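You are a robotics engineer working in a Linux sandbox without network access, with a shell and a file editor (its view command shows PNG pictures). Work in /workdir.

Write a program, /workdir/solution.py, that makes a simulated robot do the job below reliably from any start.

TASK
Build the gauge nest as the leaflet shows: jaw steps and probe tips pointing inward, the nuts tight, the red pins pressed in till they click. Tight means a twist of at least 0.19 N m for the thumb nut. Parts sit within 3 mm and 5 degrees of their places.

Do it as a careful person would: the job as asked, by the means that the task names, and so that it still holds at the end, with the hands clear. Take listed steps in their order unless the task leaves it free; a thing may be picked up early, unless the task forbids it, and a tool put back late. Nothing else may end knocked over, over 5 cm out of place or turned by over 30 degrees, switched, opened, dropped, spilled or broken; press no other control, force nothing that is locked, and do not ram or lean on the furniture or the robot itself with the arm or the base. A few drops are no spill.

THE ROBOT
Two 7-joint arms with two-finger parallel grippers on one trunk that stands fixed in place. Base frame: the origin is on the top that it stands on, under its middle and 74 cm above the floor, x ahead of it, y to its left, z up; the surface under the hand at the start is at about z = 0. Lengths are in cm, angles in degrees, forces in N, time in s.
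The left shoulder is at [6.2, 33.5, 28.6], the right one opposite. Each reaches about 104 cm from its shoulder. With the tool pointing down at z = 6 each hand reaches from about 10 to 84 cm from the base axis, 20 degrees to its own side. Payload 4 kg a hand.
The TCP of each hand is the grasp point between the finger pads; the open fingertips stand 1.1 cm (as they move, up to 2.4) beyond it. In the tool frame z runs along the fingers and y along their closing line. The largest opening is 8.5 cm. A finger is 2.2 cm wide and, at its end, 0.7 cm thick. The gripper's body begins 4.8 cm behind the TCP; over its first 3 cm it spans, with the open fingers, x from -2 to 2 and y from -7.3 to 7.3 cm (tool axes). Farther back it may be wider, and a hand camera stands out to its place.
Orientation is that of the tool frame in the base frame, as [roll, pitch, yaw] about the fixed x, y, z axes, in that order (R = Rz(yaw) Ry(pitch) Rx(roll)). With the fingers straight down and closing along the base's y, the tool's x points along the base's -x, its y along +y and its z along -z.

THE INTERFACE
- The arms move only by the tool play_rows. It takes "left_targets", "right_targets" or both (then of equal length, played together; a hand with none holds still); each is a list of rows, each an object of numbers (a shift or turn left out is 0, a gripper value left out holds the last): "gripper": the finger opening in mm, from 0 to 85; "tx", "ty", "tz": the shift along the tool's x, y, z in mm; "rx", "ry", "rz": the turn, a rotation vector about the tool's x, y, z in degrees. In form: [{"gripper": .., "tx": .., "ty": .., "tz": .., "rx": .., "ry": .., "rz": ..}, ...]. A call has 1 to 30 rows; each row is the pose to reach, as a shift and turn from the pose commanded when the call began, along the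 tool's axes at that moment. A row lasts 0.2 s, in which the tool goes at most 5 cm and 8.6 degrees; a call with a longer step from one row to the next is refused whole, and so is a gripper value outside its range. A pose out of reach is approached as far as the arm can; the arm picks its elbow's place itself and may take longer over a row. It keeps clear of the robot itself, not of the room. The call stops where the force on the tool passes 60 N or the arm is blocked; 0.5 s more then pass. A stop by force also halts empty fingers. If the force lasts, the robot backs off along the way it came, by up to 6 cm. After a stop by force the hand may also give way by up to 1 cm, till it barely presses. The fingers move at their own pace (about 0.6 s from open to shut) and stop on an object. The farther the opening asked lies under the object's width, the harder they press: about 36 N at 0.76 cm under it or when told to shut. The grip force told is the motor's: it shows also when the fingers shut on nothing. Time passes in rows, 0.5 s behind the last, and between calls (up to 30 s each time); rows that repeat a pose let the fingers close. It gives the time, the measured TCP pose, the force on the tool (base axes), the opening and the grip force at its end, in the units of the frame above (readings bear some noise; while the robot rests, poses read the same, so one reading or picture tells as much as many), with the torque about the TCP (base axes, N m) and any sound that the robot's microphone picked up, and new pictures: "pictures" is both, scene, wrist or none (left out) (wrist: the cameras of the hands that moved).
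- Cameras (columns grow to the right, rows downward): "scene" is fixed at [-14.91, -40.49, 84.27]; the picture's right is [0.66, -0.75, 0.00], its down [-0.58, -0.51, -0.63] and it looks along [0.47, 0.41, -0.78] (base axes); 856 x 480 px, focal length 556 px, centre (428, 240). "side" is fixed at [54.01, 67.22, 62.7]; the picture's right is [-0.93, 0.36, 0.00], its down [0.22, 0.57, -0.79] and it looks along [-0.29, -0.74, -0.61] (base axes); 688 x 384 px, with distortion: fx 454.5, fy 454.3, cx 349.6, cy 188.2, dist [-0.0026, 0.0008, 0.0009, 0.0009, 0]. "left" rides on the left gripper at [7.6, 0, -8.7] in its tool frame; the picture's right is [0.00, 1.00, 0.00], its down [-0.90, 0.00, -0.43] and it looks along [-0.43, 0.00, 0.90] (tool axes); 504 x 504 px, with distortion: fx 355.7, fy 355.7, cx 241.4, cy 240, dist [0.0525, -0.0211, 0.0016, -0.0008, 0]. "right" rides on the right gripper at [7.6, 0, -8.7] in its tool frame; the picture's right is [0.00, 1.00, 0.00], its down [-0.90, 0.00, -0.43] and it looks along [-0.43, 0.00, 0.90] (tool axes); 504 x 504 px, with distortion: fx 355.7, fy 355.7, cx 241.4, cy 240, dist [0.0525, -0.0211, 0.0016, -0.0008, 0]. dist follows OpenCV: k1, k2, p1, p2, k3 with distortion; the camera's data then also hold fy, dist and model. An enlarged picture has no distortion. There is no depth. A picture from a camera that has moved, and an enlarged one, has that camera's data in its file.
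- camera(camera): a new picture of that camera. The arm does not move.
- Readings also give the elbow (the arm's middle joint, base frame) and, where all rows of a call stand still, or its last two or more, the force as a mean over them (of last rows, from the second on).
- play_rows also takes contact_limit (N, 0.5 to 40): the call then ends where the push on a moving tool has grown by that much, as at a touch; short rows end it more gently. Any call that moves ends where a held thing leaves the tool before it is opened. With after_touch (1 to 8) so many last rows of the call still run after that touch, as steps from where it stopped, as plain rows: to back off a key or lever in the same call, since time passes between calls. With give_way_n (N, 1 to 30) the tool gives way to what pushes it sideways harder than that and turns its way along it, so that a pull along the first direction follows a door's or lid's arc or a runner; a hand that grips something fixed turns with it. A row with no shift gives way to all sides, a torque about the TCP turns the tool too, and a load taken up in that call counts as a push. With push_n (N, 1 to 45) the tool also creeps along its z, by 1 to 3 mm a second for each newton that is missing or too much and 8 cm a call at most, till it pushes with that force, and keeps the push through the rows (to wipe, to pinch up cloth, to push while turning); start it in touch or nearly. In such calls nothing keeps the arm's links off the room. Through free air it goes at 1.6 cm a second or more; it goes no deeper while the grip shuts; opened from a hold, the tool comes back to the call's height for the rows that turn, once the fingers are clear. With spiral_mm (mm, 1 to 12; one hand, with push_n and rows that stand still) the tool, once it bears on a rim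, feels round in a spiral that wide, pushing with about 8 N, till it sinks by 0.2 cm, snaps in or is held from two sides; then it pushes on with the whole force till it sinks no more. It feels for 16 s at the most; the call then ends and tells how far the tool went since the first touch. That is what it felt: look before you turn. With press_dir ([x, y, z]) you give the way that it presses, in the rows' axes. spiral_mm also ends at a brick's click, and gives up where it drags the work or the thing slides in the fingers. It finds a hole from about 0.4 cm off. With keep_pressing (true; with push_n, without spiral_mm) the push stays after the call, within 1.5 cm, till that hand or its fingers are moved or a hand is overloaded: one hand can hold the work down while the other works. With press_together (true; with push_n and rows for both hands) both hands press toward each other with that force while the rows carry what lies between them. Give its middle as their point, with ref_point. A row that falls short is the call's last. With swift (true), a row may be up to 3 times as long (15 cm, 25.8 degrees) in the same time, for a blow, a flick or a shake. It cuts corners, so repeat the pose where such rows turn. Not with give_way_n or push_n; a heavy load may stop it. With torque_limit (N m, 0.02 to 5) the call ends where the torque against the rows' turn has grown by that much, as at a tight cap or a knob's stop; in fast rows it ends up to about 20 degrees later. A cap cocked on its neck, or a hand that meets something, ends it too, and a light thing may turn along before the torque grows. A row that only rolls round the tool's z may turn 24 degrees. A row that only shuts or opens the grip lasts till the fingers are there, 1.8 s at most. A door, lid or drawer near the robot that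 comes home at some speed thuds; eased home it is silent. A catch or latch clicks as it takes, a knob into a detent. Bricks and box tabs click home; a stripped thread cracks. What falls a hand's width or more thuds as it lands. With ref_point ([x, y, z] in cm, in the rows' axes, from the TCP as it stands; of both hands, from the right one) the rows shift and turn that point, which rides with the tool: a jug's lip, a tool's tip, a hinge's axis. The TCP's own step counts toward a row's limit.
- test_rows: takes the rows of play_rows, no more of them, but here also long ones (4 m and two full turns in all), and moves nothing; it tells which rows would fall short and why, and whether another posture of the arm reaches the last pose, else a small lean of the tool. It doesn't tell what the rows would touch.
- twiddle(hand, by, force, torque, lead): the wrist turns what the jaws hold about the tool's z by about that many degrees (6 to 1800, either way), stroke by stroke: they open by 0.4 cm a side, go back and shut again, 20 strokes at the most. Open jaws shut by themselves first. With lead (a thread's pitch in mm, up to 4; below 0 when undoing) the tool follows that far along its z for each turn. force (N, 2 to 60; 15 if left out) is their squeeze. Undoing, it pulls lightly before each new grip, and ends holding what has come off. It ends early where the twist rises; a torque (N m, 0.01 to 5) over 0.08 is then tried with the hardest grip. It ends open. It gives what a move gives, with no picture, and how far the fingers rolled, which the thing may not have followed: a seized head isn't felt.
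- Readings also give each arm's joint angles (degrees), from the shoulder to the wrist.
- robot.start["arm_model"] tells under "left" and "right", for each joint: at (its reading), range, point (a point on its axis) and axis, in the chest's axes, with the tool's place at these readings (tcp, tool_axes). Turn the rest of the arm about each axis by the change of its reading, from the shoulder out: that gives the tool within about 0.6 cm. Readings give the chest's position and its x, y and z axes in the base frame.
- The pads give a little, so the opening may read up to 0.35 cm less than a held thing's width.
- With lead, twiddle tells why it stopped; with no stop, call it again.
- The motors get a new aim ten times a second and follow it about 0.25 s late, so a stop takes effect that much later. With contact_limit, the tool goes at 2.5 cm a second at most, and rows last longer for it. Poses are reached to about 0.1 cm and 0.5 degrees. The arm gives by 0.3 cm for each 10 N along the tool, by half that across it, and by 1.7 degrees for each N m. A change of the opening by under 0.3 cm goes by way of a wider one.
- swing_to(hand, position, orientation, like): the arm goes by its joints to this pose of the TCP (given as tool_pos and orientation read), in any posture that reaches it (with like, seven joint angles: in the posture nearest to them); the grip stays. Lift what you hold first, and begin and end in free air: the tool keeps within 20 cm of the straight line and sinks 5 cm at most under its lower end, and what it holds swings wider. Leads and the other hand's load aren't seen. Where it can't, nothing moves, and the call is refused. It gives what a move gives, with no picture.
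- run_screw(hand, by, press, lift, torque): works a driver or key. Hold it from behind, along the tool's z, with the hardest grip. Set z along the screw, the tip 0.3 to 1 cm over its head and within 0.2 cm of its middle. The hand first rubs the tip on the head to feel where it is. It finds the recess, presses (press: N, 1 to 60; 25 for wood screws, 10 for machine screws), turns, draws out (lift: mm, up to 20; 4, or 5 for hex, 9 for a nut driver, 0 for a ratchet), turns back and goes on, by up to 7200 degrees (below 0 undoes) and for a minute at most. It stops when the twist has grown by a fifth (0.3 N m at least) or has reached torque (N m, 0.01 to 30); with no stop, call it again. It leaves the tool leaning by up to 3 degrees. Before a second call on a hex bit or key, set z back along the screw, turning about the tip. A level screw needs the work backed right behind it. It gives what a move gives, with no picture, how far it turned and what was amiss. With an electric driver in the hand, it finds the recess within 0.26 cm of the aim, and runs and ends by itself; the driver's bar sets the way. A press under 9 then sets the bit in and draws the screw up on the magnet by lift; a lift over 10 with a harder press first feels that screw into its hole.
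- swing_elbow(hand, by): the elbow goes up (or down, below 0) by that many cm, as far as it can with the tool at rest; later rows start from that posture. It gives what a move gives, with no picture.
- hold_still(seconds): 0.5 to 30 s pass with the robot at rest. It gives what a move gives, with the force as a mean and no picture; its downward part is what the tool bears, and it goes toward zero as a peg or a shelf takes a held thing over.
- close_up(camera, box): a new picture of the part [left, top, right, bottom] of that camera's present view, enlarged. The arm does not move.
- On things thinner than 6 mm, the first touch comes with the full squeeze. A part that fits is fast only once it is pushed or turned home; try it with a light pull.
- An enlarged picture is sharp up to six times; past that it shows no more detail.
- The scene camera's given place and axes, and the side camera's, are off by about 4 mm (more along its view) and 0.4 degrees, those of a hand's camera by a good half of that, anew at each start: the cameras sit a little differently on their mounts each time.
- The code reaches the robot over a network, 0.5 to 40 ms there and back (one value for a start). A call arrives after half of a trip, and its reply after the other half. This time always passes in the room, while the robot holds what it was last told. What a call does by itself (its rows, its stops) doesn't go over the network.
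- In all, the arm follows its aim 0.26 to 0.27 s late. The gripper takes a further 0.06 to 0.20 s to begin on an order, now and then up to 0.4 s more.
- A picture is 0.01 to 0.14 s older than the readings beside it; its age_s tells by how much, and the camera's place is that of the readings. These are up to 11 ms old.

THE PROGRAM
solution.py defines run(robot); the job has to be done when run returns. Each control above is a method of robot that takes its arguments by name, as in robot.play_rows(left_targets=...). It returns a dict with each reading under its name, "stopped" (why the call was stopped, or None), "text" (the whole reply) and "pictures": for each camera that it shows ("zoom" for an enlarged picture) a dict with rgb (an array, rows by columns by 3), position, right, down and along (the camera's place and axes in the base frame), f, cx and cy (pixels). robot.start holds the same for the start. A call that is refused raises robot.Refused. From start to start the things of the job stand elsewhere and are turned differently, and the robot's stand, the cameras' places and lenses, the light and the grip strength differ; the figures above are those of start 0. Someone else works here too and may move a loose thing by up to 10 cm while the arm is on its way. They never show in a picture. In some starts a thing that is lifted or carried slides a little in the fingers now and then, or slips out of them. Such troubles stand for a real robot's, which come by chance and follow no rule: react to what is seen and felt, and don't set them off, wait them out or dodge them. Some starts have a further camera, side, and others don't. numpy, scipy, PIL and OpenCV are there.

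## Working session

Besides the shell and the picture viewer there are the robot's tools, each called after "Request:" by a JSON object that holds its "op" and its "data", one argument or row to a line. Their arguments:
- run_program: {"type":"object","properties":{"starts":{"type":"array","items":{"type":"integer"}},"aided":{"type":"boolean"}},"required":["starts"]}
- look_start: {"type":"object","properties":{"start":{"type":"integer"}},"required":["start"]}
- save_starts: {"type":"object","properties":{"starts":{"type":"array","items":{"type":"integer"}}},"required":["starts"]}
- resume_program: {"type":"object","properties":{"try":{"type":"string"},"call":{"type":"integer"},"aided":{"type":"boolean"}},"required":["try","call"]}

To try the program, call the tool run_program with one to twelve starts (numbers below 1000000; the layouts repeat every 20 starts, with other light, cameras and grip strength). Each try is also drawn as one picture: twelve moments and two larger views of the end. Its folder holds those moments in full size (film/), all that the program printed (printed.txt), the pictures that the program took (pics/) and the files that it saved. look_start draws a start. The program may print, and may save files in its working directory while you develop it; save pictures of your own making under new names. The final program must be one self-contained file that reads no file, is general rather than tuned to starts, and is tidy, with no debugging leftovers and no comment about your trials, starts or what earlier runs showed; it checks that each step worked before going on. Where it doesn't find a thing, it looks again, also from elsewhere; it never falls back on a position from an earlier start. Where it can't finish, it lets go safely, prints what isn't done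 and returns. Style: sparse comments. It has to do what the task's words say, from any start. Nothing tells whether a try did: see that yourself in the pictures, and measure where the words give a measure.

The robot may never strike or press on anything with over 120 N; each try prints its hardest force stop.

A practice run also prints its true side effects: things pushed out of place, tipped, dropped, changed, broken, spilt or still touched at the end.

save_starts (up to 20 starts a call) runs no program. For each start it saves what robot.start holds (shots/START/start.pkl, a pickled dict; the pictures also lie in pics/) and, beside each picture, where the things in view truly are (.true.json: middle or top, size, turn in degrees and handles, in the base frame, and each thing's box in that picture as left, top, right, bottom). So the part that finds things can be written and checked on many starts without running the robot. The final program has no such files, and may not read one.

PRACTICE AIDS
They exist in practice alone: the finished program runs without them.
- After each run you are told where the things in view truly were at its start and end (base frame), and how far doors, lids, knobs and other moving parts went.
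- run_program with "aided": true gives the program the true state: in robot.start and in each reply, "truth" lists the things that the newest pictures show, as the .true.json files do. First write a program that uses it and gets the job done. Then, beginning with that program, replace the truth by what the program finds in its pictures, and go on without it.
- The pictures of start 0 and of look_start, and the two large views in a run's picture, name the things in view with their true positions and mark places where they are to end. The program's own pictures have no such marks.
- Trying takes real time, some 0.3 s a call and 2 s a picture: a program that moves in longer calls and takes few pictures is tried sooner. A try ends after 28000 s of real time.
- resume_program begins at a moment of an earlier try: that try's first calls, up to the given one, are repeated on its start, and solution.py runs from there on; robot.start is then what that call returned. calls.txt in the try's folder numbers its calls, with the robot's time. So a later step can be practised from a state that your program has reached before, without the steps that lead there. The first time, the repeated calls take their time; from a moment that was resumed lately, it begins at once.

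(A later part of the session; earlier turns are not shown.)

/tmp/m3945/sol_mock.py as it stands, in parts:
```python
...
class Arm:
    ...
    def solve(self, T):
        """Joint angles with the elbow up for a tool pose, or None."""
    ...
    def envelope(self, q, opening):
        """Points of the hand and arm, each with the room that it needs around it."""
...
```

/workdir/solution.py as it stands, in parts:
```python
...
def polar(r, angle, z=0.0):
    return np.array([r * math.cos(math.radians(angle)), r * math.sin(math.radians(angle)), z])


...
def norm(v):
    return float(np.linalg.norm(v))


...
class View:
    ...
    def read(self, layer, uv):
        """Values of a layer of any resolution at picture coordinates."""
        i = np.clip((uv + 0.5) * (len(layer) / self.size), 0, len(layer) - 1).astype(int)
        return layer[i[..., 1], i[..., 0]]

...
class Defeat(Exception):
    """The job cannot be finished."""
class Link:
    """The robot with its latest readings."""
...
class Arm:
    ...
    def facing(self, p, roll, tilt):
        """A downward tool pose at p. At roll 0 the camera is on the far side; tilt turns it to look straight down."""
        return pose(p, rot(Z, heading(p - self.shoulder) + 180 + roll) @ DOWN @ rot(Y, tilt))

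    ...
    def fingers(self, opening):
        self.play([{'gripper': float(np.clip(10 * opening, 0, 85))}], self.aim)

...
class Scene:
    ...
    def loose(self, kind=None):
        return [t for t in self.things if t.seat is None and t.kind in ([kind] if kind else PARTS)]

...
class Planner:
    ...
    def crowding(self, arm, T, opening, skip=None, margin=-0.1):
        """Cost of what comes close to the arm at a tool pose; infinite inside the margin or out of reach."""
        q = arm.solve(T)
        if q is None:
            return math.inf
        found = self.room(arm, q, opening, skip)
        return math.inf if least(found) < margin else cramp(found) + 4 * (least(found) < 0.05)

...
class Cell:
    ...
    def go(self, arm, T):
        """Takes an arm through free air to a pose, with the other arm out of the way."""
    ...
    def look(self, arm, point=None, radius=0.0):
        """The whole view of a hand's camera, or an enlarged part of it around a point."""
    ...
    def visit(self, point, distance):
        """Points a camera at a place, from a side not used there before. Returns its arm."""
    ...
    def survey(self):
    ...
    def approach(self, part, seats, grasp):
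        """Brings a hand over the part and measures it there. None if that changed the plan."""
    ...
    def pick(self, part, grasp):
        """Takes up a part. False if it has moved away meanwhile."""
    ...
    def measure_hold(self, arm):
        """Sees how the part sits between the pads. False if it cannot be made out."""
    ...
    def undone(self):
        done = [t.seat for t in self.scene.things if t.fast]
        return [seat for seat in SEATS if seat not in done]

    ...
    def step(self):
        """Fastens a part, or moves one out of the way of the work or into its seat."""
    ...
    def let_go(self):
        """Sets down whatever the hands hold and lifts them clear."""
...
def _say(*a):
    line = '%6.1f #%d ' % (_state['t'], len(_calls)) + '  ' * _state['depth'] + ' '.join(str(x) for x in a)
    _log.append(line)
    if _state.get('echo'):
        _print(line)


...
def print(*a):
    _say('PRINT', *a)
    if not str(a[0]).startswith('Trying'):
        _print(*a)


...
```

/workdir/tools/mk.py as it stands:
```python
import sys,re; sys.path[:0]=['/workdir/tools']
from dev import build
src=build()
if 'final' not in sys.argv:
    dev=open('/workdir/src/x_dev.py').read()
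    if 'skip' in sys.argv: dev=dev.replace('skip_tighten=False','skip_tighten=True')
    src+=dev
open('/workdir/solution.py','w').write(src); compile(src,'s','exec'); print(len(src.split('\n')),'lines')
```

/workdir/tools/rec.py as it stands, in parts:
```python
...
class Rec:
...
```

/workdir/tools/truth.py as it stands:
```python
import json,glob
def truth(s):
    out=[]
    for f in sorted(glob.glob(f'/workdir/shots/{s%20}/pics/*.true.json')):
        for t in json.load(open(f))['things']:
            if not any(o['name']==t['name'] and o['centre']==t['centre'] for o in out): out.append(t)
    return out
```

```bash
cd /workdir; f(){ grep -E ' (free|set_down|insert|withdraw) |TROUBLE|<- (grasp|shove)' $1 | grep -v '<- [is]' | sed 's/  */ /g' | cut -c1-140 | head -22; echo; }; f /tmp/flip_0jaw3.txt; f /tmp/flip_0jaw2.txt; grep -B2 -A3 TROUBLE /tmp/flip_0cone1.txt /tmp/flip_0jaw3.txt -h | sed 's/  */ /g'| cut -c1-140; pkill -f flip.py
```

```text
 68.6 #307 <- grasp jaw[19.47,24.09,0.9]a3h-149e0s0.00 G(right P[19.41,24.15,3.0]y-149t12 w4.76 o6.3) cpu15.4
 84.7 #309 <- grasp jaw[19.47,24.09,0.9]a3h-149e0s0.00 G(right P[19.41,24.15,3.0]y-149t12 w4.76 o6.3) cpu11.1
 95.5 #317 set_down right P[19.92,-5.02,3.0]y-90t12
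 101.1 #323 <- grasp jaw[20.0,-5.0,0.9]a3h-90e0s1.00 G(left P[21.48,-5.02,3.04]y-90t35 w4.76 o6.3) cpu34.3
 111.4 #325 <- grasp jaw[20.0,-5.0,0.9]a3h-90e0s1.00 G(left P[21.48,-5.02,3.04]y-90t35 w4.76 o6.3) cpu20.1
 123.7 #333 set_down left P[24.91,-21.42,2.46]y-150t55
 129.3 #339 <- grasp jaw[26.0,-23.27,0.98]a2h-150e0s1.00 G(right P[26.76,-22.83,3.25]y-60t12 w1.8 o3.3) cpu9.4
 140.2 #342 <- grasp jaw[26.0,-23.27,0.98]a2h-150e0s1.00 G(right P[26.76,-22.83,3.25]y-60t12 w1.8 o3.3) cpu3.1
 148.1 #349 set_down right P[26.76,-12.83,3.25]y-60t12
 153.0 #354 <- grasp jaw[26.0,-13.27,0.98]a2h-150e0s1.00 G(left P[26.63,-14.4,2.64]y-150t35 w4.76 o6.3) cpu10.7
 164.0 #358 <- grasp jaw[26.0,-13.27,0.98]a2h-150e0s1.00 G(left P[26.63,-14.4,2.64]y-150t35 w4.76 o6.3) cpu5.2
 169.4 #364 !! TROUBLE no free way for the left arm
 169.4 #364 !! TROUBLE no free way for the left arm
 178.1 #366 set_down left P[23.98,-21.34,2.37]y180t55
 183.7 #372 <- grasp jaw[24.0,-23.0,1.08]h180e-0s1.00 G(left P[24.92,-23.0,3.54]y-90t12 w1.98 o3.5) cpu4.2
 189.4 #373 <- grasp jaw[24.0,-23.0,1.08]h180e-0s1.00 G(left P[24.92,-23.0,3.54]y-90t12 w1.98 o3.5) cpu1.3
 198.7 #380 insert left P[31.16,18.47,4.56]y-30t12 jaw0 False

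 68.6 #241 <- grasp jaw[12.21,-12.6,0.98]a2h68e0s0.00 G(left P[12.77,-12.81,2.91]y-112t0 w4.76 o6.3) cpu12.0
 71.2 #242 <- grasp jaw[12.21,-12.6,0.98]a2h68e0s0.00 G(left P[12.4,-12.66,2.91]y-112t0 w4.76 o6.3) cpu10.3
 82.5 #249 set_down left P[26.12,-11.18,2.91]y150t0
 88.0 #255 <- grasp jaw[26.2,-11.0,0.98]a2h-30e0s1.00 G(left P[26.86,-9.89,2.64]y-30t35 w4.76 o6.3) cpu10.8
 93.1 #256 <- grasp jaw[26.2,-11.0,0.98]a2h-30e0s1.00 G(left P[26.86,-9.89,2.64]y-30t35 w4.76 o6.3) cpu8.0
 109.2 #266 set_down left P[16.81,-11.55,2.37]y150t55
 114.9 #272 <- grasp jaw[16.0,-13.0,1.08]h150e-0s1.00 G(left P[16.8,-13.46,3.54]y-120t12 w1.98 o3.5) cpu2.3
 120.6 #273 <- grasp jaw[16.0,-13.0,1.08]h150e-0s1.00 G(left P[16.8,-13.46,3.54]y-120t12 w1.98 o3.5) cpu1.4
 130.4 #281 insert left P[31.16,18.47,4.56]y-30t12 jaw0 False

 104.3 #41 deliver right [cone0]
 104.3 #41 go right P[28.36,11.65,10.4]y15t45
 104.3 #41 !! TROUBLE no free way for the right arm
 104.3 #41 go right P[29.21,12.3,10.4]y60t45
 107.7 #42 . swing_to right [29.21,12.3,22.4] F [0.0,-0.7,-0.1] w 2.6 
 110.4 #43 . swing_to right [29.21,12.3,10.4] F [0.0,-0.7,-0.1] w 2.6 
--
 169.4 #364 deliver left [jaw0]
 169.4 #364 go left P[24.81,-21.55,5.37]y150t55
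 169.4 #364 !! TROUBLE no free way for the left arm
 169.4 #364 go left P[16.81,-13.55,5.37]y150t55
 169.4 #364 !! TROUBLE no free way for the left arm
 169.4 #364 go left P[23.98,-21.34,5.37]y180t55
 175.6 #365 . swing_to left [23.98,-21.34,25.37] F [0.3,-0.1,-0.2] w 4.76 
 178.1 #366 . swing_to left [23.98,-21.34,5.37] F [0.3,-0.1,-0.2] w 4.76 
```

```bash
cd /workdir; export OMP_NUM_THREADS=1 OPENBLAS_NUM_THREADS=1; cat shots/0/pics/*scene.true.json 2>/dev/null | head -c 900; ls shots/0 shots/0/pics | head; cat > tools/collect.py <<'E'


def _collect(self):
    self.survey()
    rng = np.random.default_rng(int(abs(self.scene.plate.T[0, 3] * 1e4)))
    mode = rng.integers(2)
    for _ in range(12):
        with contextlib.suppress(Trouble):
            self.let_go()
            if len(self.undone()) <= (10 if mode else 12):
                break
            self.step()
    plate = self.scene.plate.T[:3, 3]
    _say('KNOWN', repr([(t.kind, t.T.round(3).tolist()) for t in self.scene.things]))
    for kind in (['jaw', 'nut', 'pin', 'probe', 'nut', 'pin', 'probe'] if mode else ['jaw', 'jaw', 'jaw', 'nut', 'pin', 'probe']):
        with contextlib.suppress(Trouble):
            self.let_go()
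            parts = [t for t in self.scene.loose(kind) if norm(t.middle - plate) > 14]
            if not parts:
                continue
            part = parts[rng.integers(len(parts))]
            grasp = self.planner.grasp(part, [], self.arms)
            grasp = grasp and self.approach(part, [], grasp)
            if not grasp or not self.pick(part, grasp):
                continue
            arm = grasp.arm
            p = plate + polar(rng.uniform(4, 10), rng.uniform(0, 360), rng.uniform(9.5, 12))
            T = next((T for T in (arm.facing(p, r, rng.uniform(-15, 15)) for r in rng.uniform(-150, 150, 30))
                      if self.planner.crowding(arm, T, 3, margin=1) < math.inf), None)
            if T is None:
                continue
            self.go(arm, T)
            self.measure_hold(arm)
            arm.held = None
            arm.fingers(8.5)
            _say('DROP', kind)
            self.planner.tried = []
            for d in (25, 22):
                self.look(self.visit(plate, d))
            truth = self.link.last.get('truth') or []
            seen = getattr(self, 'seen', [])
            new = [t for t in truth if t['name'].endswith(kind) and norm(np.array(t['centre']) - plate) < 17
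                   and all(norm(np.array(t['centre']) - c) > 1 for c in seen + [o.middle for o in self.scene.things])]
            if new:
                c = np.array(new[0]['centre'], float)
                self.seen = seen + [c]
                _say('TRUE', new[0])
                for d in (19, 16):
                    self.look(self.visit(c, d), c, part.size + 1.3)
    raise Defeat('collected')


_call = Link.call


def _call2(self, control, **k):
    self.last = _call(self, control, **k)
    return self.last


Link.call, Cell.build = _call2, _collect
E
python tools/mk.py; cat tools/collect.py >> solution.py; python -c "compile(open('solution.py').read(),'s','exec')"; python -c "
import sys; sys.path[:0]=['tools']
from truth import truth
print(truth(0)[:3])"
```

```text
{"time_s": 0.0, "things": [{"name": "centring cone", "centre": [42.3, -24.6, 2.6], "size": [5.4, 5.4, 5.2], "yaw": 179.0, "tilt": 0, "foot_top_z": [0.0, 5.2], "box": [563, 282, 597, 317]}, {"name": "stepped jaw", "centre": [10.9, 6.7, 0.9], "size": [4.8, 2.0, 1.8], "yaw": 46.0, "tilt": 0, "foot_top_z": [0.0, 1.8], "box": [322, 300, 336, 323]}, {"name": "gauge probe", "centre": [35.5, 5.3, 2.0], "size": [8.8, 1.7, 1.7], "yaw": 60.0, "tilt": 10, "foot_top_z": [0.7, 3.2], "box": [419, 215, 436, 251]}, {"name": "stepped jaw", "centre": [55.8, -16.2, 0.9], "size": [4.8, 2.0, 1.8], "yaw": 33.0, "tilt": 0, "foot_top_z": [0.0, 1.8], "box": [573, 221, 586, 246]}, {"name": "gauge probe", "centre": [31.9, 16.2, 2.4], "size": [8.8, 1.7, 1.7], "yaw": 154.0, "tilt": 0, "foot_top_z": [1.6, 3.3], "box": [353, 207, 396, 223]}, {"name": "stepped jaw", "centre": [16.4, -6.5, 0.9], "size": [4.8, 2.0, 1.8], shots/0:
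pics
raw_left.png
raw_right.png
raw_scene.png
raw_side.png
start.pkl

shots/0/pics:
000_left.json
1895 lines
[{'name': 'centring cone', 'centre': [42.3, -24.6, 2.6], 'size': [5.4, 5.4, 5.2], 'yaw': 179.0, 'tilt': 0, 'foot_top_z': [0.0, 5.2], 'box': [-26, 89, -8, 133]}, {'name': 'stepped jaw', 'centre': [10.9, 6.7, 0.9], 'size': [4.8, 2.0, 1.8], 'yaw': 46.0, 'tilt': 0, 'foot_top_z': [0.0, 1.8]}, {'name': 'gauge probe', 'centre': [35.5, 5.3, 2.0], 'size': [8.8, 1.7, 1.7], 'yaw': 60.0, 'tilt': 10, 'foot_top_z': [0.7, 3.2], 'box': [184, 18, 260, 72]}]
```

Request:
{"op": "run_program", "data": {
  "starts": [12,13,14,15,16,17,18,19,101,103,104,105],
  "aided": true
}}

```text
start 12: the program ran to its end; ended at 561 s after 297 calls; force stops 0; side effects: none; picture: runs/014_start12/film.png
truly, at the start (base frame, cm): centring cone middle [20.7, -24.0, 2.6], turned -164.0 degrees; stepped jaw middle [27.8, -12.0, 0.9], turned 135.0 degrees; gauge probe middle [14.8, 23.2, 0.8], turned -63.0 degrees; stepped jaw middle [29.4, -21.9, 0.9], turned -128.0 degrees; gauge probe middle [32.9, 4.2, 2.0], turned 45.0 degrees; stepped jaw middle [12.6, -16.1, 0.9], turned 165.0 degrees; gauge probe middle [30.8, 29.4, 0.8], turned -29.0 degrees; thumb nut middle [17.0, 4.6, 0.9], turned -23.0 degrees; locking pin middle [11.2, 1.3, 1.5], turned -26.0 degrees; thumb nut middle [40.1, 18.4, 0.9], turned 10.0 degrees; locking pin middle [16.8, -0.1, 1.5], turned 88.0 degrees; thumb nut middle [40.8, -1.1, 0.9], turned -94.0 degrees; locking pin middle [15.8, 9.9, 1.5], turned -82.0 degrees; leaflet middle [56.7, 18.3, 13.3], turned -91.0 degrees; pin stand middle [35.5, -11.5, 1.3], turned -90.0 degrees; probe rest middle [33.0, 39.0, 1.3], turned -56.0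 degrees
truly, at the end (base frame, cm): centring cone middle [28.0, 13.1, 3.8], turned -175.0 degrees; stepped jaw middle [30.7, 17.7, 2.1], turned 59.0 degrees; gauge probe middle [32.0, 11.4, 3.0], turned 72.0 degrees; stepped jaw middle [30.7, 8.3, 2.1], turned -60.0 degrees; gauge probe middle [33.3, 16.2, 3.0], turned -25.0 degrees; stepped jaw middle [22.2, -8.1, 0.9], turned -106.0 degrees; gauge probe middle [30.8, 29.4, 0.8], turned -29.0 degrees; thumb nut middle [17.0, 4.6, 0.9], turned -23.0 degrees; locking pin middle [23.0, 16.3, 2.3], turned -152.0 degrees; thumb nut middle [40.1, 18.4, 0.9], turned 10.0 degrees; locking pin middle [18.4, 32.5, 1.1], turned 51.0 degrees; thumb nut middle [22.0, 10.4, 2.1], turned -50.0 degrees; locking pin middle [15.8, 9.9, 1.5], turned -82.0 degrees; probe rest middle [33.0, 39.0, 1.3], turned -56.0 degrees
Stopped: collected
Not done: jaw 2, nut 1, nut 2, nut 3, probe 1, probe 2, probe 3, pin 1, pin 2, pin 3
troubles: {'the jaw slipped out': 2}

start 13: the program ran to its end; ended at 62 s after 24 calls; force stops 0; side effects: none; picture: runs/014_start13/film.png
truly, at the start (base frame, cm): centring cone middle [25.3, -16.5, 2.6], turned 79.0 degrees; stepped jaw middle [47.2, 11.1, 0.9], turned 150.0 degrees; gauge probe middle [30.3, 15.0, 2.0], turned -5.0 degrees; stepped jaw middle [51.4, -14.4, 0.9], turned -114.0 degrees; gauge probe middle [26.7, 44.6, 0.8], turned -32.0 degrees; stepped jaw middle [13.1, -7.8, 0.9], turned 10.0 degrees; gauge probe middle [45.2, 13.7, 1.5], turned -132.0 degrees; thumb nut middle [34.7, -13.2, 0.9], turned -95.0 degrees; locking pin middle [20.6, 5.3, 1.5], turned 120.0 degrees; thumb nut middle [35.4, -0.8, 0.9], turned -95.0 degrees; locking pin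 middle [27.4, -24.3, 1.5], turned 53.0 degrees; thumb nut middle [16.6, -21.2, 0.9], turned -45.0 degrees; locking pin middle [19.2, -5.6, 1.5], turned 38.0 degrees; leaflet middle [62.1, 18.4, 13.3], turned -91.0 degrees; pin stand middle [40.5, -6.5, 1.3], turned -90.0 degrees; probe rest middle [38.0, 41.5, 1.3], turned -90.0 degrees
truly, at the end (base frame, cm): centring cone middle [25.3, -16.5, 2.6], turned 79.0 degrees; stepped jaw middle [47.2, 11.1, 0.9], turned 150.0 degrees; gauge probe middle [30.3, 15.0, 2.0], turned -5.0 degrees; stepped jaw middle [51.4, -14.4, 0.9], turned -114.0 degrees; gauge probe middle [26.7, 44.6, 0.8], turned -32.0 degrees; stepped jaw middle [13.1, -7.8, 0.9], turned 10.0 degrees; gauge probe middle [45.2, 13.7, 1.5], turned -132.0 degrees; thumb nut middle [34.7, -13.2, 0.9], turned -95.0 degrees; locking pin middle [20.6, 5.3, 1.5], turned 120.0 degrees; thumb nut middle [35.4, -0.8, 0.9], turned -95.0 degrees; locking pin middle [27.4, -24.3, 1.5], turned 53.0 degrees; thumb nut middle [16.6, -21.2, 0.9], turned -45.0 degrees; locking pin middle [19.2, -5.6, 1.5], turned 38.0 degrees; probe rest middle [38.0, 41.5, 1.3], turned -90.0 degrees; pin stand middle [40.5, -6.5, 1.3], turned -90.0 degrees; leaflet middle [62.1, 18.4, 13.3], turned -91.0 degrees
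Stopped: the left camera does not make out the plate
Not done: cone 1, jaw 1, jaw 2, jaw 3, nut 1, nut 2, nut 3, probe 1, probe 2, probe 3, pin 1, pin 2, pin 3
troubles: {'no free way for the right arm': 5, 'the left camera does not make out the pl': 1}

start 14: the program ran to its end; ended at 63 s after 24 calls; force stops 0; side effects: none; picture: runs/014_start14/film.png
truly, at the start (base frame, cm): centring cone middle [25.2, 3.1, 2.6], turned -48.0 degrees; stepped jaw middle [15.2, 9.4, 0.9], turned -123.0 degrees; gauge probe middle [22.4, 19.3, 2.2], turned -180.0 degrees; stepped jaw middle [31.5, -9.4, 0.9], turned 1.0 degrees; gauge probe middle [38.0, 49.6, 0.8], turned -165.0 degrees; stepped jaw middle [12.8, -1.7, 0.9], turned 151.0 degrees; gauge probe middle [41.5, 13.1, 2.0], turned 107.0 degrees; thumb nut middle [52.5, -15.9, 0.9], turned -163.0 degrees; locking pin middle [50.7, -6.2, 1.5], turned -31.0 degrees; thumb nut middle [42.2, 3.0, 0.9], turned -15.0 degrees; locking pin middle [28.9, -19.8, 1.5], turned -175.0 degrees; thumb nut middle [22.3, -9.6, 0.9], turned -51.0 degrees; locking pin middle [48.0, 12.1, 1.5], turned 116.0 degrees; leaflet middle [60.9, 18.0, 13.3], turned -90.0 degrees; probe rest middle [38.0, 41.5, 1.3], turned -90.0 degrees; pin stand middle [40.5, -6.5, 1.3], turned -90.0 degrees
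truly, at the end (base frame, cm): centring cone middle [25.2, 3.1, 2.6], turned -48.0 degrees; stepped jaw middle [15.2, 9.4, 0.9], turned -123.0 degrees; gauge probe middle [22.4, 19.3, 2.2], turned -180.0 degrees; stepped jaw middle [31.5, -9.4, 0.9], turned 1.0 degrees; gauge probe middle [38.0, 49.6, 0.8], turned -165.0 degrees; stepped jaw middle [12.8, -1.7, 0.9], turned 151.0 degrees; gauge probe middle [41.5, 13.1, 2.0], turned 107.0 degrees; thumb nut middle [52.5, -15.9, 0.9], turned -163.0 degrees; locking pin middle [50.7, -6.2, 1.5], turned -31.0 degrees; thumb nut middle [42.2, 3.0, 0.9], turned -15.0 degrees; locking pin middle [28.9, -19.8, 1.5], turned -175.0 degrees; thumb nut middle [22.3, -9.6, 0.9], turned -51.0 degrees; locking pin middle [48.0, 12.1, 1.5], turned 116.0 degrees; probe rest middle [38.0, 41.5, 1.3], turned -90.0 degrees; leaflet middle [60.9, 18.0, 13.3], turned -90.0 degrees; pin stand middle [40.5, -6.5, 1.3], turned -90.0 degrees
Stopped: the left camera does not make out the plate
Not done: cone 1, jaw 1, jaw 2, jaw 3, nut 1, nut 2, nut 3, probe 1, probe 2, probe 3, pin 1, pin 2, pin 3
troubles: {'no free way for the right arm': 5, 'the left camera does not make out the pl': 1}

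start 15: the program ran to its end; ended at 585 s after 293 calls; force stops 0; side effects: none; picture: runs/014_start15/film.png
truly, at the start (base frame, cm): centring cone middle [28.5, -16.5, 2.6], turned -154.0 degrees; stepped jaw middle [9.4, 11.7, 0.9], turned 70.0 degrees; gauge probe middle [28.2, 27.5, 0.8], turned -176.0 degrees; stepped jaw middle [33.6, -27.0, 0.9], turned -158.0 degrees; gauge probe middle [24.3, 14.6, 2.1], turned 118.0 degrees; stepped jaw middle [58.3, -13.0, 0.9], turned 86.0 degrees; gauge probe middle [37.4, 12.4, 2.0], turned 123.0 degrees; thumb nut middle [33.0, -6.7, 0.9], turned -53.0 degrees; locking pin middle [17.7, -13.1, 1.5], turned 142.0 degrees; thumb nut middle [23.2, 1.4, 0.9], turned -49.0 degrees; locking pin middle [41.6, -27.0, 1.5], turned 76.0 degrees; thumb nut middle [48.0, -20.7, 0.9], turned 45.0 degrees; locking pin middle [35.7, -21.1, 1.5], turned 62.0 degrees; leaflet middle [58.4, 13.8, 13.3], turned -97.0 degrees; pin stand middle [40.5, -11.5, 1.3], turned -90.0 degrees; probe rest middle [38.0, 36.5, 1.3], turned -90.0 degrees
truly, at the end (base frame, cm): centring cone middle [33.0, 13.0, 3.8], turned 177.0 degrees; stepped jaw middle [35.7, 17.7, 2.1], turned 60.0 degrees; gauge probe middle [36.1, 12.2, 2.1], turned 68.0 degrees; stepped jaw middle [27.6, 13.0, 2.1], turned -180.0 degrees; gauge probe middle [36.0, -37.3, 0.8], turned -2.0 degrees; stepped jaw middle [36.7, 5.6, 2.6], turned -2.0 degrees; gauge probe middle [9.6, 27.4, 0.8], turned 63.0 degrees; thumb nut middle [29.3, 6.2, 2.6], turned 106.0 degrees; locking pin middle [17.7, -13.1, 1.5], turned 142.0 degrees; thumb nut middle [41.7, 9.2, 2.1], turned 47.0 degrees; locking pin middle [41.6, -27.0, 1.5], turned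 76.0 degrees; thumb nut middle [48.0, -20.7, 0.9], turned 45.0 degrees; locking pin middle [16.1, 18.6, 1.1], turned 0.0 degrees; probe rest middle [38.0, 36.5, 1.3], turned -90.0 degrees; steel ring middle [-3.7, -65.4, 37.5], turned -110.0 degrees
Stopped: collected
Not done: jaw 3, nut 1, nut 2, nut 3, probe 1, probe 2, probe 3, pin 1, pin 2, pin 3
troubles: {}

start 16: the program ran to its end; ended at 528 s after 282 calls; force stops 0; side effects: none; picture: runs/014_start16/film.png
truly, at the start (base frame, cm): centring cone middle [8.5, -23.0, 2.6], turned -43.0 degrees; stepped jaw middle [45.7, -14.4, 0.9], turned -14.0 degrees; gauge probe middle [36.7, 9.5, 2.0], turned -78.0 degrees; stepped jaw middle [10.7, -4.7, 0.9], turned 2.0 degrees; gauge probe middle [22.0, 41.6, 0.8], turned -163.0 degrees; stepped jaw middle [9.6, -11.8, 0.9], turned 23.0 degrees; gauge probe middle [42.1, 43.3, 0.9], turned 53.0 degrees; thumb nut middle [36.7, 1.6, 0.9], turned 95.0 degrees; locking pin middle [29.1, 19.9, 2.7], turned 144.0 degrees; thumb nut middle [22.8, -26.7, 0.9], turned -176.0 degrees; locking pin middle [33.5, -20.6, 1.5], turned 5.0 degrees; thumb nut middle [11.3, 11.5, 0.9], turned 162.0 degrees; locking pin middle [15.0, -0.5, 1.5], turned 33.0 degrees; leaflet middle [55.0, 14.6, 13.3], turned -90.0 degrees; pin stand middle [35.5, -11.5, 1.3], turned -90.0 degrees; probe rest middle [33.3, 37.8, 1.3], turned -91.0 degrees
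truly, at the end (base frame, cm): centring cone middle [28.0, 13.0, 3.8], turned -39.0 degrees; stepped jaw middle [30.7, 17.6, 2.1], turned 60.0 degrees; gauge probe middle [19.1, 17.6, 2.0], turned -20.0 degrees; stepped jaw middle [30.7, 8.3, 2.1], turned -60.0 degrees; gauge probe middle [18.4, 9.3, 2.0], turned -13.0 degrees; stepped jaw middle [11.1, -18.5, 0.9], turned 34.0 degrees; gauge probe middle [42.1, 43.3, 0.9], turned 53.0 degrees; thumb nut middle [27.4, 16.4, 2.4], turned 5.0 degrees; locking pin middle [20.6, 5.0, 2.3], turned -29.0 degrees; thumb nut middle [22.8, -26.7, 0.9], turned -176.0 degrees; locking pin middle [33.5, -20.6, 1.5], turned 5.0 degrees; thumb nut middle [25.0, 16.0, 2.6], turned 54.0 degrees; locking pin middle [38.8, 4.3, 1.1], turned 90.0 degrees; probe rest middle [33.3, 37.8, 1.3], turned -91.0 degrees
Stopped: collected
Not done: jaw 2, nut 1, nut 2, nut 3, probe 1, probe 2, probe 3, pin 1, pin 2, pin 3
troubles: {}

start 17: the program ran to its end; ended at 62 s after 24 calls; force stops 0; side effects: none; picture: runs/014_start17/film.png
truly, at the start (base frame, cm): centring cone middle [45.6, 10.2, 2.6], turned 66.0 degrees; stepped jaw middle [13.5, 8.3, 0.9], turned 28.0 degrees; gauge probe middle [42.7, 26.5, 0.8], turned 129.0 degrees; stepped jaw middle [14.8, -25.0, 0.9], turned -48.0 degrees; gauge probe middle [25.2, 22.3, 2.0], turned 169.0 degrees; stepped jaw middle [26.1, 2.3, 0.9], turned -19.0 degrees; gauge probe middle [29.1, 33.1, 0.8], turned -39.0 degrees; thumb nut middle [52.1, -22.5, 0.9], turned -117.0 degrees; locking pin middle [32.3, 20.0, 2.7], turned -4.0 degrees; thumb nut middle [19.5, -8.7, 0.9], turned -167.0 degrees; locking pin middle [17.2, -3.8, 1.5], turned -146.0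 degrees; thumb nut middle [50.2, -10.1, 0.9], turned 78.0 degrees; locking pin middle [21.3, 10.7, 1.5], turned 158.0 degrees; leaflet middle [60.8, 17.8, 13.3], turned -89.0 degrees; pin stand middle [40.5, -6.5, 1.3], turned -90.0 degrees; probe rest middle [38.0, 41.5, 1.3], turned -90.0 degrees
truly, at the end (base frame, cm): centring cone middle [45.6, 10.2, 2.6], turned 66.0 degrees; stepped jaw middle [13.5, 8.3, 0.9], turned 28.0 degrees; gauge probe middle [42.7, 26.5, 0.8], turned 129.0 degrees; stepped jaw middle [14.8, -25.0, 0.9], turned -48.0 degrees; gauge probe middle [25.2, 22.3, 2.0], turned 169.0 degrees; stepped jaw middle [26.1, 2.3, 0.9], turned -19.0 degrees; gauge probe middle [29.1, 33.1, 0.8], turned -39.0 degrees; thumb nut middle [52.1, -22.5, 0.9], turned -117.0 degrees; locking pin middle [32.3, 20.0, 2.7], turned -4.0 degrees; thumb nut middle [19.5, -8.7, 0.9], turned -167.0 degrees; locking pin middle [17.2, -3.8, 1.5], turned -146.0 degrees; thumb nut middle [50.2, -10.1, 0.9], turned 78.0 degrees; locking pin middle [21.3, 10.7, 1.5], turned 158.0 degrees; probe rest middle [38.0, 41.5, 1.3], turned -90.0 degrees; leaflet middle [60.8, 17.8, 13.3], turned -89.0 degrees; pin stand middle [40.5, -6.5, 1.3], turned -90.0 degrees
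Stopped: the left camera does not make out the plate
Not done: cone 1, jaw 1, jaw 2, jaw 3, nut 1, nut 2, nut 3, probe 1, probe 2, probe 3, pin 1, pin 2, pin 3
troubles: {'no free way for the right arm': 5, 'the left camera does not make out the pl': 1}

start 18: the program ran to its end; ended at 337 s after 174 calls; force stops 0; side effects: none; picture: runs/014_start18/film.png
truly, at the start (base frame, cm): centring cone middle [17.2, -13.6, 2.6], turned 85.0 degrees; stepped jaw middle [13.7, -3.0, 0.9], turned -1.0 degrees; gauge probe middle [27.1, 12.5, 0.8], turned -23.0 degrees; stepped jaw middle [6.1, -13.2, 0.9], turned 180.0 degrees; gauge probe middle [46.1, 24.1, 0.8], turned 139.0 degrees; stepped jaw middle [41.3, -14.8, 0.9], turned 66.0 degrees; gauge probe middle [26.2, 27.0, 0.8], turned 29.0 degrees; thumb nut middle [32.6, -44.9, 0.9], turned -25.0 degrees; locking pin middle [35.4, 0.3, 2.7], turned 9.0 degrees; thumb nut middle [47.7, -15.4, 0.9], turned -55.0 degrees; locking pin middle [34.3, -13.2, 2.7], turned -151.0 degrees; thumb nut middle [13.3, -23.2, 0.9], turned -160.0 degrees; locking pin middle [25.7, -35.2, 1.5], turned 130.0 degrees; leaflet middle [61.4, -2.2, 13.3], turned -91.0 degrees; probe rest middle [40.8, 17.1, 1.3], turned -94.0 degrees; pin stand middle [40.5, -26.5, 1.3], turned -90.0 degrees
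truly, at the end (base frame, cm): centring cone middle [33.0, -2.0, 3.8], turned 138.0 degrees; stepped jaw middle [15.2, -10.6, 0.9], turned 0.0 degrees; gauge probe middle [37.2, -16.2, 0.8], turned 41.0 degrees; stepped jaw middle [37.9, -0.2, 2.1], turned 63.0 degrees; gauge probe middle [46.1, 24.1, 0.8], turned 139.0 degrees; stepped jaw middle [41.3, -14.9, 0.9], turned 65.0 degrees; gauge probe middle [26.2, 27.0, 0.8], turned 29.0 degrees; thumb nut middle [32.6, -44.9, 0.9], turned -25.0 degrees; locking pin middle [29.5, -20.2, 1.1], turned -104.0 degrees; thumb nut middle [47.7, -15.4, 0.9], turned -55.0 degrees; locking pin middle [33.3, -25.6, 1.1], turned -92.0 degrees; thumb nut middle [24.6, 0.3, 2.3], turned -80.0 degrees; locking pin middle [25.7, -35.2, 1.5], turned 130.0 degrees
Stopped: collected
Not done: jaw 1, jaw 2, jaw 3, nut 1, nut 2, nut 3, probe 1, probe 2, probe 3, pin 1, pin 2, pin 3
troubles: {}

start 19: the program ran to its end; ended at 500 s after 273 calls; force stops 0; side effects: none; picture: runs/014_start19/film.png
truly, at the start (base frame, cm): centring cone middle [42.9, -24.4, 2.6], turned -141.0 degrees; stepped jaw middle [1.9, -20.5, 0.9], turned -76.0 degrees; gauge probe middle [24.8, 4.4, 2.0], turned 163.0 degrees; stepped jaw middle [39.3, -3.9, 0.9], turned -13.0 degrees; gauge probe middle [42.7, 21.4, 0.8], turned 131.0 degrees; stepped jaw middle [11.0, 4.8, 0.9], turned -138.0 degrees; gauge probe middle [20.4, 11.6, 2.0], turned -18.0 degrees; thumb nut middle [25.9, -20.1, 0.9], turned 5.0 degrees; locking pin middle [28.1, -1.2, 2.7], turned 60.0 degrees; thumb nut middle [20.2, -6.5, 0.9], turned 177.0 degrees; locking pin middle [14.0, -12.5, 1.5], turned -24.0 degrees; thumb nut middle [30.3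, -39.6, 0.9], turned -48.0 degrees; locking pin middle [43.1, -10.6, 1.5], turned 39.0 degrees; leaflet middle [56.6, 4.9, 13.3], turned -88.0 degrees; pin stand middle [35.5, -16.5, 1.3], turned -90.0 degrees; probe rest middle [33.0, 31.5, 1.3], turned -90.0 degrees
truly, at the end (base frame, cm): centring cone middle [28.0, 8.0, 3.8], turned -158.0 degrees; stepped jaw middle [30.7, 12.7, 2.1], turned 60.0 degrees; gauge probe middle [42.5, 46.8, 0.8], turned -66.0 degrees; stepped jaw middle [23.1, 27.4, 0.9], turned 59.0 degrees; gauge probe middle [21.6, 3.8, 2.0], turned 25.0 degrees; stepped jaw middle [22.7, 8.0, 2.1], turned 180.0 degrees; gauge probe middle [32.1, 10.2, 2.9], turned -16.0 degrees; thumb nut middle [27.1, -14.5, 0.9], turned 4.0 degrees; locking pin middle [28.1, -1.2, 2.7], turned 60.0 degrees; thumb nut middle [34.4, 15.0, 2.1], turned -123.0 degrees; locking pin middle [22.7, 1.5, 2.3], turned 165.0 degrees; thumb nut middle [30.3, -39.6, 0.9], turned -48.0 degrees; locking pin middle [35.4, 2.7, 2.2], turned 104.0 degrees; probe rest middle [33.0, 31.5, 1.3], turned -90.0 degrees
Stopped: collected
Not done: jaw 3, nut 1, nut 2, nut 3, probe 1, probe 2, probe 3, pin 1, pin 2, pin 3
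troubles: {'the probe slipped out': 1}

start 101: the program ran to its end; ended at 405 s after 218 calls; force stops 0; side effects: none; picture: runs/014_start101/film.png
truly, at the start (base frame, cm): centring cone middle [18.1, -34.1, 2.6], turned -176.0 degrees; stepped jaw middle [43.8, -36.0, 0.9], turned 142.0 degrees; gauge probe middle [31.9, 37.3, 0.8], turned 124.0 degrees; stepped jaw middle [15.6, -9.6, 0.9], turned -136.0 degrees; gauge probe middle [25.5, 27.5, 0.8], turned -31.0 degrees; stepped jaw middle [35.3, -31.8, 0.9], turned 175.0 degrees; gauge probe middle [21.9, 16.6, 0.8], turned -120.0 degrees; thumb nut middle [41.6, -16.6, 0.9], turned 5.0 degrees; locking pin middle [29.7, 10.7, 2.7], turned -84.0 degrees; thumb nut middle [16.8, -20.4, 0.9], turned -118.0 degrees; locking pin middle [50.6, 4.3, 1.1], turned -46.0 degrees; thumb nut middle [24.0, -12.5, 0.9], turned 155.0 degrees; locking pin middle [48.0, 8.5, 1.5], turned -103.0 degrees; leaflet middle [62.6, 11.8, 13.3], turned -91.0 degrees; pin stand middle [43.9, -7.3, 1.3], turned -125.0 degrees; probe rest middle [41.0, 32.9, 1.3], turned -87.0 degrees
truly, at the end (base frame, cm): centring cone middle [33.0, 8.0, 3.8], turned -164.0 degrees; stepped jaw middle [29.7, 9.7, 2.7], turned 71.0 degrees; gauge probe middle [31.9, 37.3, 0.8], turned 124.0 degrees; stepped jaw middle [33.4, 24.3, 0.9], turned -148.0 degrees; gauge probe middle [25.5, 27.5, 0.8], turned -31.0 degrees; stepped jaw middle [26.2, 12.9, 2.1], turned 73.0 degrees; gauge probe middle [18.6, 41.4, 0.8], turned 110.0 degrees; thumb nut middle [41.6, -16.6, 0.9], turned 5.0 degrees; locking pin middle [46.0, 21.0, 1.5], turned -83.0 degrees; thumb nut middle [16.8, -20.4, 0.9], turned -118.0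 degrees; locking pin middle [50.6, 4.3, 1.1], turned -46.0 degrees; thumb nut middle [32.9, -1.5, 2.3], turned 72.0 degrees; locking pin middle [28.5, 11.6, 3.2], turned -91.0 degrees; probe rest middle [41.0, 32.9, 1.3], turned -87.0 degrees
Stopped: collected
Not done: jaw 1, jaw 2, jaw 3, nut 1, nut 2, nut 3, probe 1, probe 2, probe 3, pin 1, pin 2, pin 3
troubles: {'the probe slipped out': 1}

start 103: the program ran to its end; ended at 511 s after 263 calls; force stops 0; side effects: none; picture: runs/014_start103/film.png
truly, at the start (base frame, cm): centring cone middle [25.9, -39.0, 2.6], turned 93.0 degrees; stepped jaw middle [46.2, -27.8, 0.9], turned -39.0 degrees; gauge probe middle [28.8, 37.1, 0.8], turned -90.0 degrees; stepped jaw middle [22.9, -19.7, 0.9], turned -163.0 degrees; gauge probe middle [44.6, -1.8, 1.1], turned 169.0 degrees; stepped jaw middle [46.9, -13.6, 0.9], turned 104.0 degrees; gauge probe middle [45.3, 38.5, 1.4], turned -156.0 degrees; thumb nut middle [21.2, -4.3, 0.9], turned -32.0 degrees; locking pin middle [17.0, 0.9, 1.5], turned 171.0 degrees; thumb nut middle [14.7, -14.4, 0.9], turned 17.0 degrees; locking pin middle [26.8, 12.6, 2.7], turned -130.0 degrees; thumb nut middle [13.7, -30.9, 0.9], turned 176.0 degrees; locking pin middle [19.7, 5.5, 1.5], turned 55.0 degrees; leaflet middle [61.5, 11.9, 13.3], turned -89.0 degrees; pin stand middle [40.5, -16.5, 1.3], turned -90.0 degrees; probe rest middle [38.7, 33.3, 1.3], turned -93.0 degrees
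truly, at the end (base frame, cm): centring cone middle [33.0, 8.0, 3.8], turned 90.0 degrees; stepped jaw middle [46.5, -27.3, 1.0], turned -31.0 degrees; gauge probe middle [39.9, 4.6, 2.0], turned -97.0 degrees; stepped jaw middle [35.7, 3.3, 2.1], turned -60.0 degrees; gauge probe middle [44.6, -2.0, 1.1], turned 170.0 degrees; stepped jaw middle [35.7, 12.7, 2.1], turned 60.0 degrees; gauge probe middle [38.2, -3.7, 1.6], turned 53.0 degrees; thumb nut middle [28.0, 8.0, 2.4], turned 119.0 degrees; locking pin middle [17.0, 0.9, 1.5], turned 171.0 degrees; thumb nut middle [14.7, -14.4, 0.9], turned 17.0 degrees; locking pin middle [37.3, -0.2, 2.3], turned 91.0 degrees; thumb nut middle [42.0, 3.9, 2.3], turned -120.0 degrees; locking pin middle [19.7, 5.5, 1.5], turned 55.0 degrees; probe rest middle [38.7, 33.3, 1.3], turned -93.0 degrees
Stopped: collected
Not done: jaw 2, nut 1, nut 2, nut 3, probe 1, probe 2, probe 3, pin 1, pin 2, pin 3
troubles: {'the jaw slipped out': 1, 'the pin slipped out': 1}

start 104: the program ran to its end; ended at 63 s after 24 calls; force stops 0; side effects: none; picture: runs/014_start104/film.png
truly, at the start (base frame, cm): centring cone middle [15.0, -17.9, 2.6], turned 161.0 degrees; stepped jaw middle [20.9, 6.3, 0.9], turned 58.0 degrees; gauge probe middle [32.5, 35.2, 0.8], turned 175.0 degrees; stepped jaw middle [40.4, -19.4, 0.9], turned 101.0 degrees; gauge probe middle [39.2, 9.9, 2.0], turned -89.0 degrees; stepped jaw middle [52.6, -8.2, 0.9], turned -126.0 degrees; gauge probe middle [31.1, 14.4, 2.2], turned -45.0 degrees; thumb nut middle [43.8, 32.5, 0.9], turned -139.0 degrees; locking pin middle [41.3, 27.9, 1.5], turned -87.0 degrees; thumb nut middle [11.0, -9.3, 0.9], turned 146.0 degrees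; locking pin middle [29.1, -11.2, 1.5], turned 101.0 degrees; thumb nut middle [31.7, -2.1, 0.9], turned -110.0 degrees; locking pin middle [22.7, -2.2, 1.5], turned 75.0 degrees; pin stand middle [40.5, -6.5, 1.3], turned -90.0 degrees; leaflet middle [61.5, 27.5, 13.3], turned -89.0 degrees
truly, at the end (base frame, cm): centring cone middle [15.0, -17.9, 2.6], turned 161.0 degrees; stepped jaw middle [20.9, 6.3, 0.9], turned 58.0 degrees; gauge probe middle [32.5, 35.2, 0.8], turned 175.0 degrees; stepped jaw middle [40.4, -19.4, 0.9], turned 101.0 degrees; gauge probe middle [39.2, 9.9, 2.0], turned -89.0 degrees; stepped jaw middle [52.6, -8.2, 0.9], turned -126.0 degrees; gauge probe middle [31.1, 14.4, 2.2], turned -45.0 degrees; thumb nut middle [43.8, 32.5, 0.9], turned -139.0 degrees; locking pin middle [41.3, 27.9, 1.5], turned -87.0 degrees; thumb nut middle [11.0, -9.3, 0.9], turned 146.0 degrees; locking pin middle [29.1, -11.2, 1.5], turned 101.0 degrees; thumb nut middle [31.7, -2.1, 0.9], turned -110.0 degrees; locking pin middle [22.7, -2.2, 1.5], turned 75.0 degrees; probe rest middle [38.0, 41.5, 1.3], turned -90.0 degrees; pin stand middle [40.5, -6.5, 1.3], turned -90.0 degrees; leaflet middle [61.5, 27.5, 13.3], turned -89.0 degrees
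Stopped: the left camera does not make out the plate
Not done: cone 1, jaw 1, jaw 2, jaw 3, nut 1, nut 2, nut 3, probe 1, probe 2, probe 3, pin 1, pin 2, pin 3
troubles: {'no free way for the right arm': 5, 'the left camera does not make out the pl': 1}

start 105: the program ran to its end; ended at 63 s after 24 calls; force stops 0; side effects: none; picture: runs/014_start105/film.png
truly, at the start (base frame, cm): centring cone middle [23.2, -11.1, 2.6], turned -104.0 degrees; stepped jaw middle [50.4, -6.2, 0.9], turned 126.0 degrees; gauge probe middle [40.6, 29.3, 0.8], turned -52.0 degrees; stepped jaw middle [16.8, 19.6, 0.9], turned -23.0 degrees; gauge probe middle [23.1, 13.9, 2.0], turned -59.0 degrees; stepped jaw middle [6.2, -7.9, 0.9], turned 127.0 degrees; gauge probe middle [23.8, 38.0, 0.8], turned 110.0 degrees; thumb nut middle [16.5, 12.3, 0.9], turned -153.0 degrees; locking pin middle [21.3, -2.0, 1.5], turned 148.0 degrees; thumb nut middle [37.7, -22.4, 0.9], turned 171.0 degrees; locking pin middle [47.3, 15.2, 1.5], turned -109.0 degrees; thumb nut middle [10.0, -17.9, 0.9], turned -67.0 degrees; locking pin middle [46.7, 0.5, 1.5], turned 96.0 degrees; leaflet middle [60.8, 19.5, 13.3], turned -90.0 degrees; probe rest middle [38.0, 41.5, 1.3], turned -90.0 degrees; pin stand middle [40.5, -6.5, 1.3], turned -90.0 degrees
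truly, at the end (base frame, cm): centring cone middle [23.2, -11.1, 2.6], turned -104.0 degrees; stepped jaw middle [50.4, -6.2, 0.9], turned 126.0 degrees; gauge probe middle [40.6, 29.3, 0.8], turned -52.0 degrees; stepped jaw middle [16.8, 19.6, 0.9], turned -23.0 degrees; gauge probe middle [23.1, 13.9, 2.0], turned -59.0 degrees; stepped jaw middle [6.2, -7.9, 0.9], turned 127.0 degrees; gauge probe middle [23.8, 38.0, 0.8], turned 110.0 degrees; thumb nut middle [16.5, 12.3, 0.9], turned -153.0 degrees; locking pin middle [21.3, -2.0, 1.5], turned 148.0 degrees; thumb nut middle [37.7, -22.4, 0.9], turned 171.0 degrees; locking pin middle [47.3, 15.2, 1.5], turned -109.0 degrees; thumb nut middle [10.0, -17.9, 0.9], turned -67.0 degrees; locking pin middle [46.7, 0.5, 1.5], turned 96.0 degrees; probe rest middle [38.0, 41.5, 1.3], turned -90.0 degrees; leaflet middle [60.8, 19.5, 13.3], turned -90.0 degrees; pin stand middle [40.5, -6.5, 1.3], turned -90.0 degrees
Stopped: the left camera does not make out the plate
Not done: cone 1, jaw 1, jaw 2, jaw 3, nut 1, nut 2, nut 3, probe 1, probe 2, probe 3, pin 1, pin 2, pin 3
troubles: {'no free way for the right arm': 5, 'the left camera does not make out the pl': 1}
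```

```bash
cd /workdir; export OMP_NUM_THREADS=1 OPENBLAS_NUM_THREADS=1; cat tools/plates.json | head -c 700; echo; cat > /tmp/a.py <<'E'
import sys; sys.path[:0]=['/workdir/tools']
from rec import *
r=Rec('013_start0'); a=r.cell.right
for p,roll in (((33,-43,46),60),((33,-43,46),0),((34,-40,46),0),((34,-39,46),30),((34,-38,46),0),((32,-36,30),60)):
    q=a.solve(a.facing(np.array(p,float),roll,10)); P,s=a.envelope(q,8.5); print(p,roll,q.round(),(P[:,1]-s).min().round(1),(P[:,1]+s).max().round(1))
E
python /tmp/a.py; ls -la --time-style=full-iso runs/014_start*/log.txt | awk '{print $7,$9}'; grep -h "TRUE" runs/014_start*/log.txt | sed "s/.*'name': //; s/'size': [^]]*\], //; s/, 'box.*//" | cut -c1-130
```

```text
{"0": [28, 13, 0], "1": [33, 8, 0], "2": [33, 3, 0], "3": [33, 8, 0], "4": [33, 18, 0], "5": [33, 18, 0], "6": [33, 8, 0], "7": [33, 18, 0], "8": [33, 8, 0], "9": [33, -2, 0], "10": [33, 3, 0], "11": [33, 8, 0], "12": [28, 13, 0], "13": [33, 18, 0], "14": [33, 18, 0], "15": [33, 13, 0], "16": [28, 13, 0], "17": [33, 18, 0], "18": [33, -2, 0], "19": [28, 8, 0]}
(33, -43, 46) 60 [-30.  -6.   0.  85.  -9.  97.  69.] -51.9 -25.3
(33, -43, 46) 0 [-20. -10.   0.  88.   0.  92.  -0.] -50.8 -25.0
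(34, -40, 46) 0 [-14. -10.   0.  88.   0.  92.  -0.] -48.0 -25.7
(34, -39, 46) 30 [-18.  -9.   0.  87.  -6.  93.  36.] -47.8 -25.4
(34, -38, 46) 0 [-10. -10.   0.  89.   0.  92.  -0.] -46.1 -26.2
(32, -36, 30) 60 [-18.  -8.   0. 116. -10.  69.  75.] -45.8 -25.7
22:43:11.633641366 runs/014_start101/log.txt
22:44:31.322836266 runs/014_start103/log.txt
22:34:38.391747986 runs/014_start104/log.txt
22:33:23.652684368 runs/014_start105/log.txt
22:46:44.006352301 runs/014_start12/log.txt
22:33:50.903695418 runs/014_start13/log.txt
22:34:38.739800513 runs/014_start14/log.txt
22:47:04.925210988 runs/014_start15/log.txt
22:46:03.542263531 runs/014_start16/log.txt
22:33:47.977809056 runs/014_start17/log.txt
22:40:56.018479991 runs/014_start18/log.txt
22:45:39.787500272 runs/014_start19/log.txt
'stepped jaw', 'centre': [26.4, 12.7, 2.1], 'yaw': 82.0, 'tilt': 180, 'foot_top_z': [1.2, 3.0]}
'stepped jaw', 'centre': [29.7, 9.7, 2.7], 'yaw': 72.0, 'tilt': 13, 'foot_top_z': [1.2, 4.1]}
'stepped jaw', 'centre': [33.4, 24.3, 0.9], 'yaw': -148.0, 'tilt': 0, 'foot_top_z': [0.0, 1.8]}
'thumb nut', 'centre': [32.9, -1.5, 2.3], 'yaw': 72.0, 'tilt': 55, 'foot_top_z': [0.5, 4.0]}
'locking pin', 'centre': [28.5, 11.6, 3.2], 'yaw': -91.0, 'tilt': 119, 'foot_top_z': [1.2, 5.3]}
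'thumb nut', 'centre': [41.2, 3.3, 2.3], 'yaw': -112.0, 'tilt': 55, 'foot_top_z': [0.4, 4.1]}
'gauge probe', 'centre': [38.2, -3.7, 1.6], 'yaw': 53.0, 'tilt': 21, 'foot_top_z': [-0.8, 4.0]}
'thumb nut', 'centre': [28.0, 8.0, 2.4], 'yaw': 119.0, 'tilt': 59, 'foot_top_z': [0.5, 4.3]}
'locking pin', 'centre': [37.3, -0.2, 2.3], 'yaw': 90.0, 'tilt': 105, 'foot_top_z': [0.4, 4.1]}
'gauge probe', 'centre': [39.9, 4.6, 2.0], 'yaw': -97.0, 'tilt': 158, 'foot_top_z': [0.6, 3.4]}
'thumb nut', 'centre': [22.0, 10.4, 2.1], 'yaw': -50.0, 'tilt': 0, 'foot_top_z': [1.2, 2.9]}
'locking pin', 'centre': [23.0, 16.3, 2.3], 'yaw': -152.0, 'tilt': 105, 'foot_top_z': [0.6, 4.0]}
'gauge probe', 'centre': [32.1, 11.5, 2.9], 'yaw': 71.0, 'tilt': 79, 'foot_top_z': [0.7, 5.1]}
'gauge probe', 'centre': [33.3, 16.2, 3.0], 'yaw': -25.0, 'tilt': 83, 'foot_top_z': [0.8, 5.2]}
'stepped jaw', 'centre': [36.6, 5.6, 2.6], 'yaw': 2.0, 'tilt': 12, 'foot_top_z': [1.2, 3.9]}
'thumb nut', 'centre': [29.3, 6.2, 2.6], 'yaw': 106.0, 'tilt': 32, 'foot_top_z': [0.9, 4.2]}
'locking pin', 'centre': [18.5, 14.3, 1.1], 'yaw': -46.0, 'tilt': 105, 'foot_top_z': [-0.8, 3.0]}
'thumb nut', 'centre': [41.7, 9.2, 2.1], 'yaw': 47.0, 'tilt': 0, 'foot_top_z': [1.2, 2.9]}
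'gauge probe', 'centre': [36.1, 12.2, 2.1], 'yaw': 68.0, 'tilt': 65, 'foot_top_z': [0.7, 3.6]}
'thumb nut', 'centre': [25.1, 16.1, 2.6], 'yaw': 51.0, 'tilt': 139, 'foot_top_z': [0.8, 4.3]}
'locking pin', 'centre': [38.8, 4.3, 1.1], 'yaw': 90.0, 'tilt': 105, 'foot_top_z': [-0.6, 2.8]}
'gauge probe', 'centre': [19.1, 17.6, 2.0], 'yaw': -20.0, 'tilt': 162, 'foot_top_z': [0.5, 3.4]}
'thumb nut', 'centre': [27.4, 16.4, 2.4], 'yaw': 5.0, 'tilt': 89, 'foot_top_z': [0.7, 4.1]}
'locking pin', 'centre': [21.7, 7.4, 2.7], 'yaw': 3.0, 'tilt': 0, 'foot_top_z': [1.2, 4.2]}
'gauge probe', 'centre': [18.4, 9.3, 2.0], 'yaw': -13.0, 'tilt': 77, 'foot_top_z': [0.6, 3.4]}
'stepped jaw', 'centre': [37.9, -0.2, 2.1], 'yaw': 63.0, 'tilt': 0, 'foot_top_z': [1.2, 3.0]}
'thumb nut', 'centre': [24.6, 0.3, 2.3], 'yaw': -80.0, 'tilt': 55, 'foot_top_z': [0.5, 4.0]}
'locking pin', 'centre': [39.8, -13.2, 1.1], 'yaw': -62.0, 'tilt': 105, 'foot_top_z': [-0.5, 2.7]}
'gauge probe', 'centre': [37.2, -16.2, 0.8], 'yaw': 41.0, 'tilt': 7, 'foot_top_z': [-0.4, 2.0]}
'thumb nut', 'centre': [34.4, 15.0, 2.1], 'yaw': -123.0, 'tilt': 0, 'foot_top_z': [1.2, 2.9]}
'locking pin', 'centre': [35.4, 2.7, 2.2], 'yaw': 104.0, 'tilt': 55, 'foot_top_z': [0.4, 4.1]}
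'gauge probe', 'centre': [32.1, 10.2, 2.9], 'yaw': -16.0, 'tilt': 16, 'foot_top_z': [0.8, 4.9]}
'locking pin', 'centre': [22.2, 2.5, 2.3], 'yaw': 161.0, 'tilt': 105, 'foot_top_z': [0.7, 3.9]}
'gauge probe', 'centre': [21.6, 3.8, 2.0], 'yaw': 25.0, 'tilt': 149, 'foot_top_z': [0.6, 3.4]}
```

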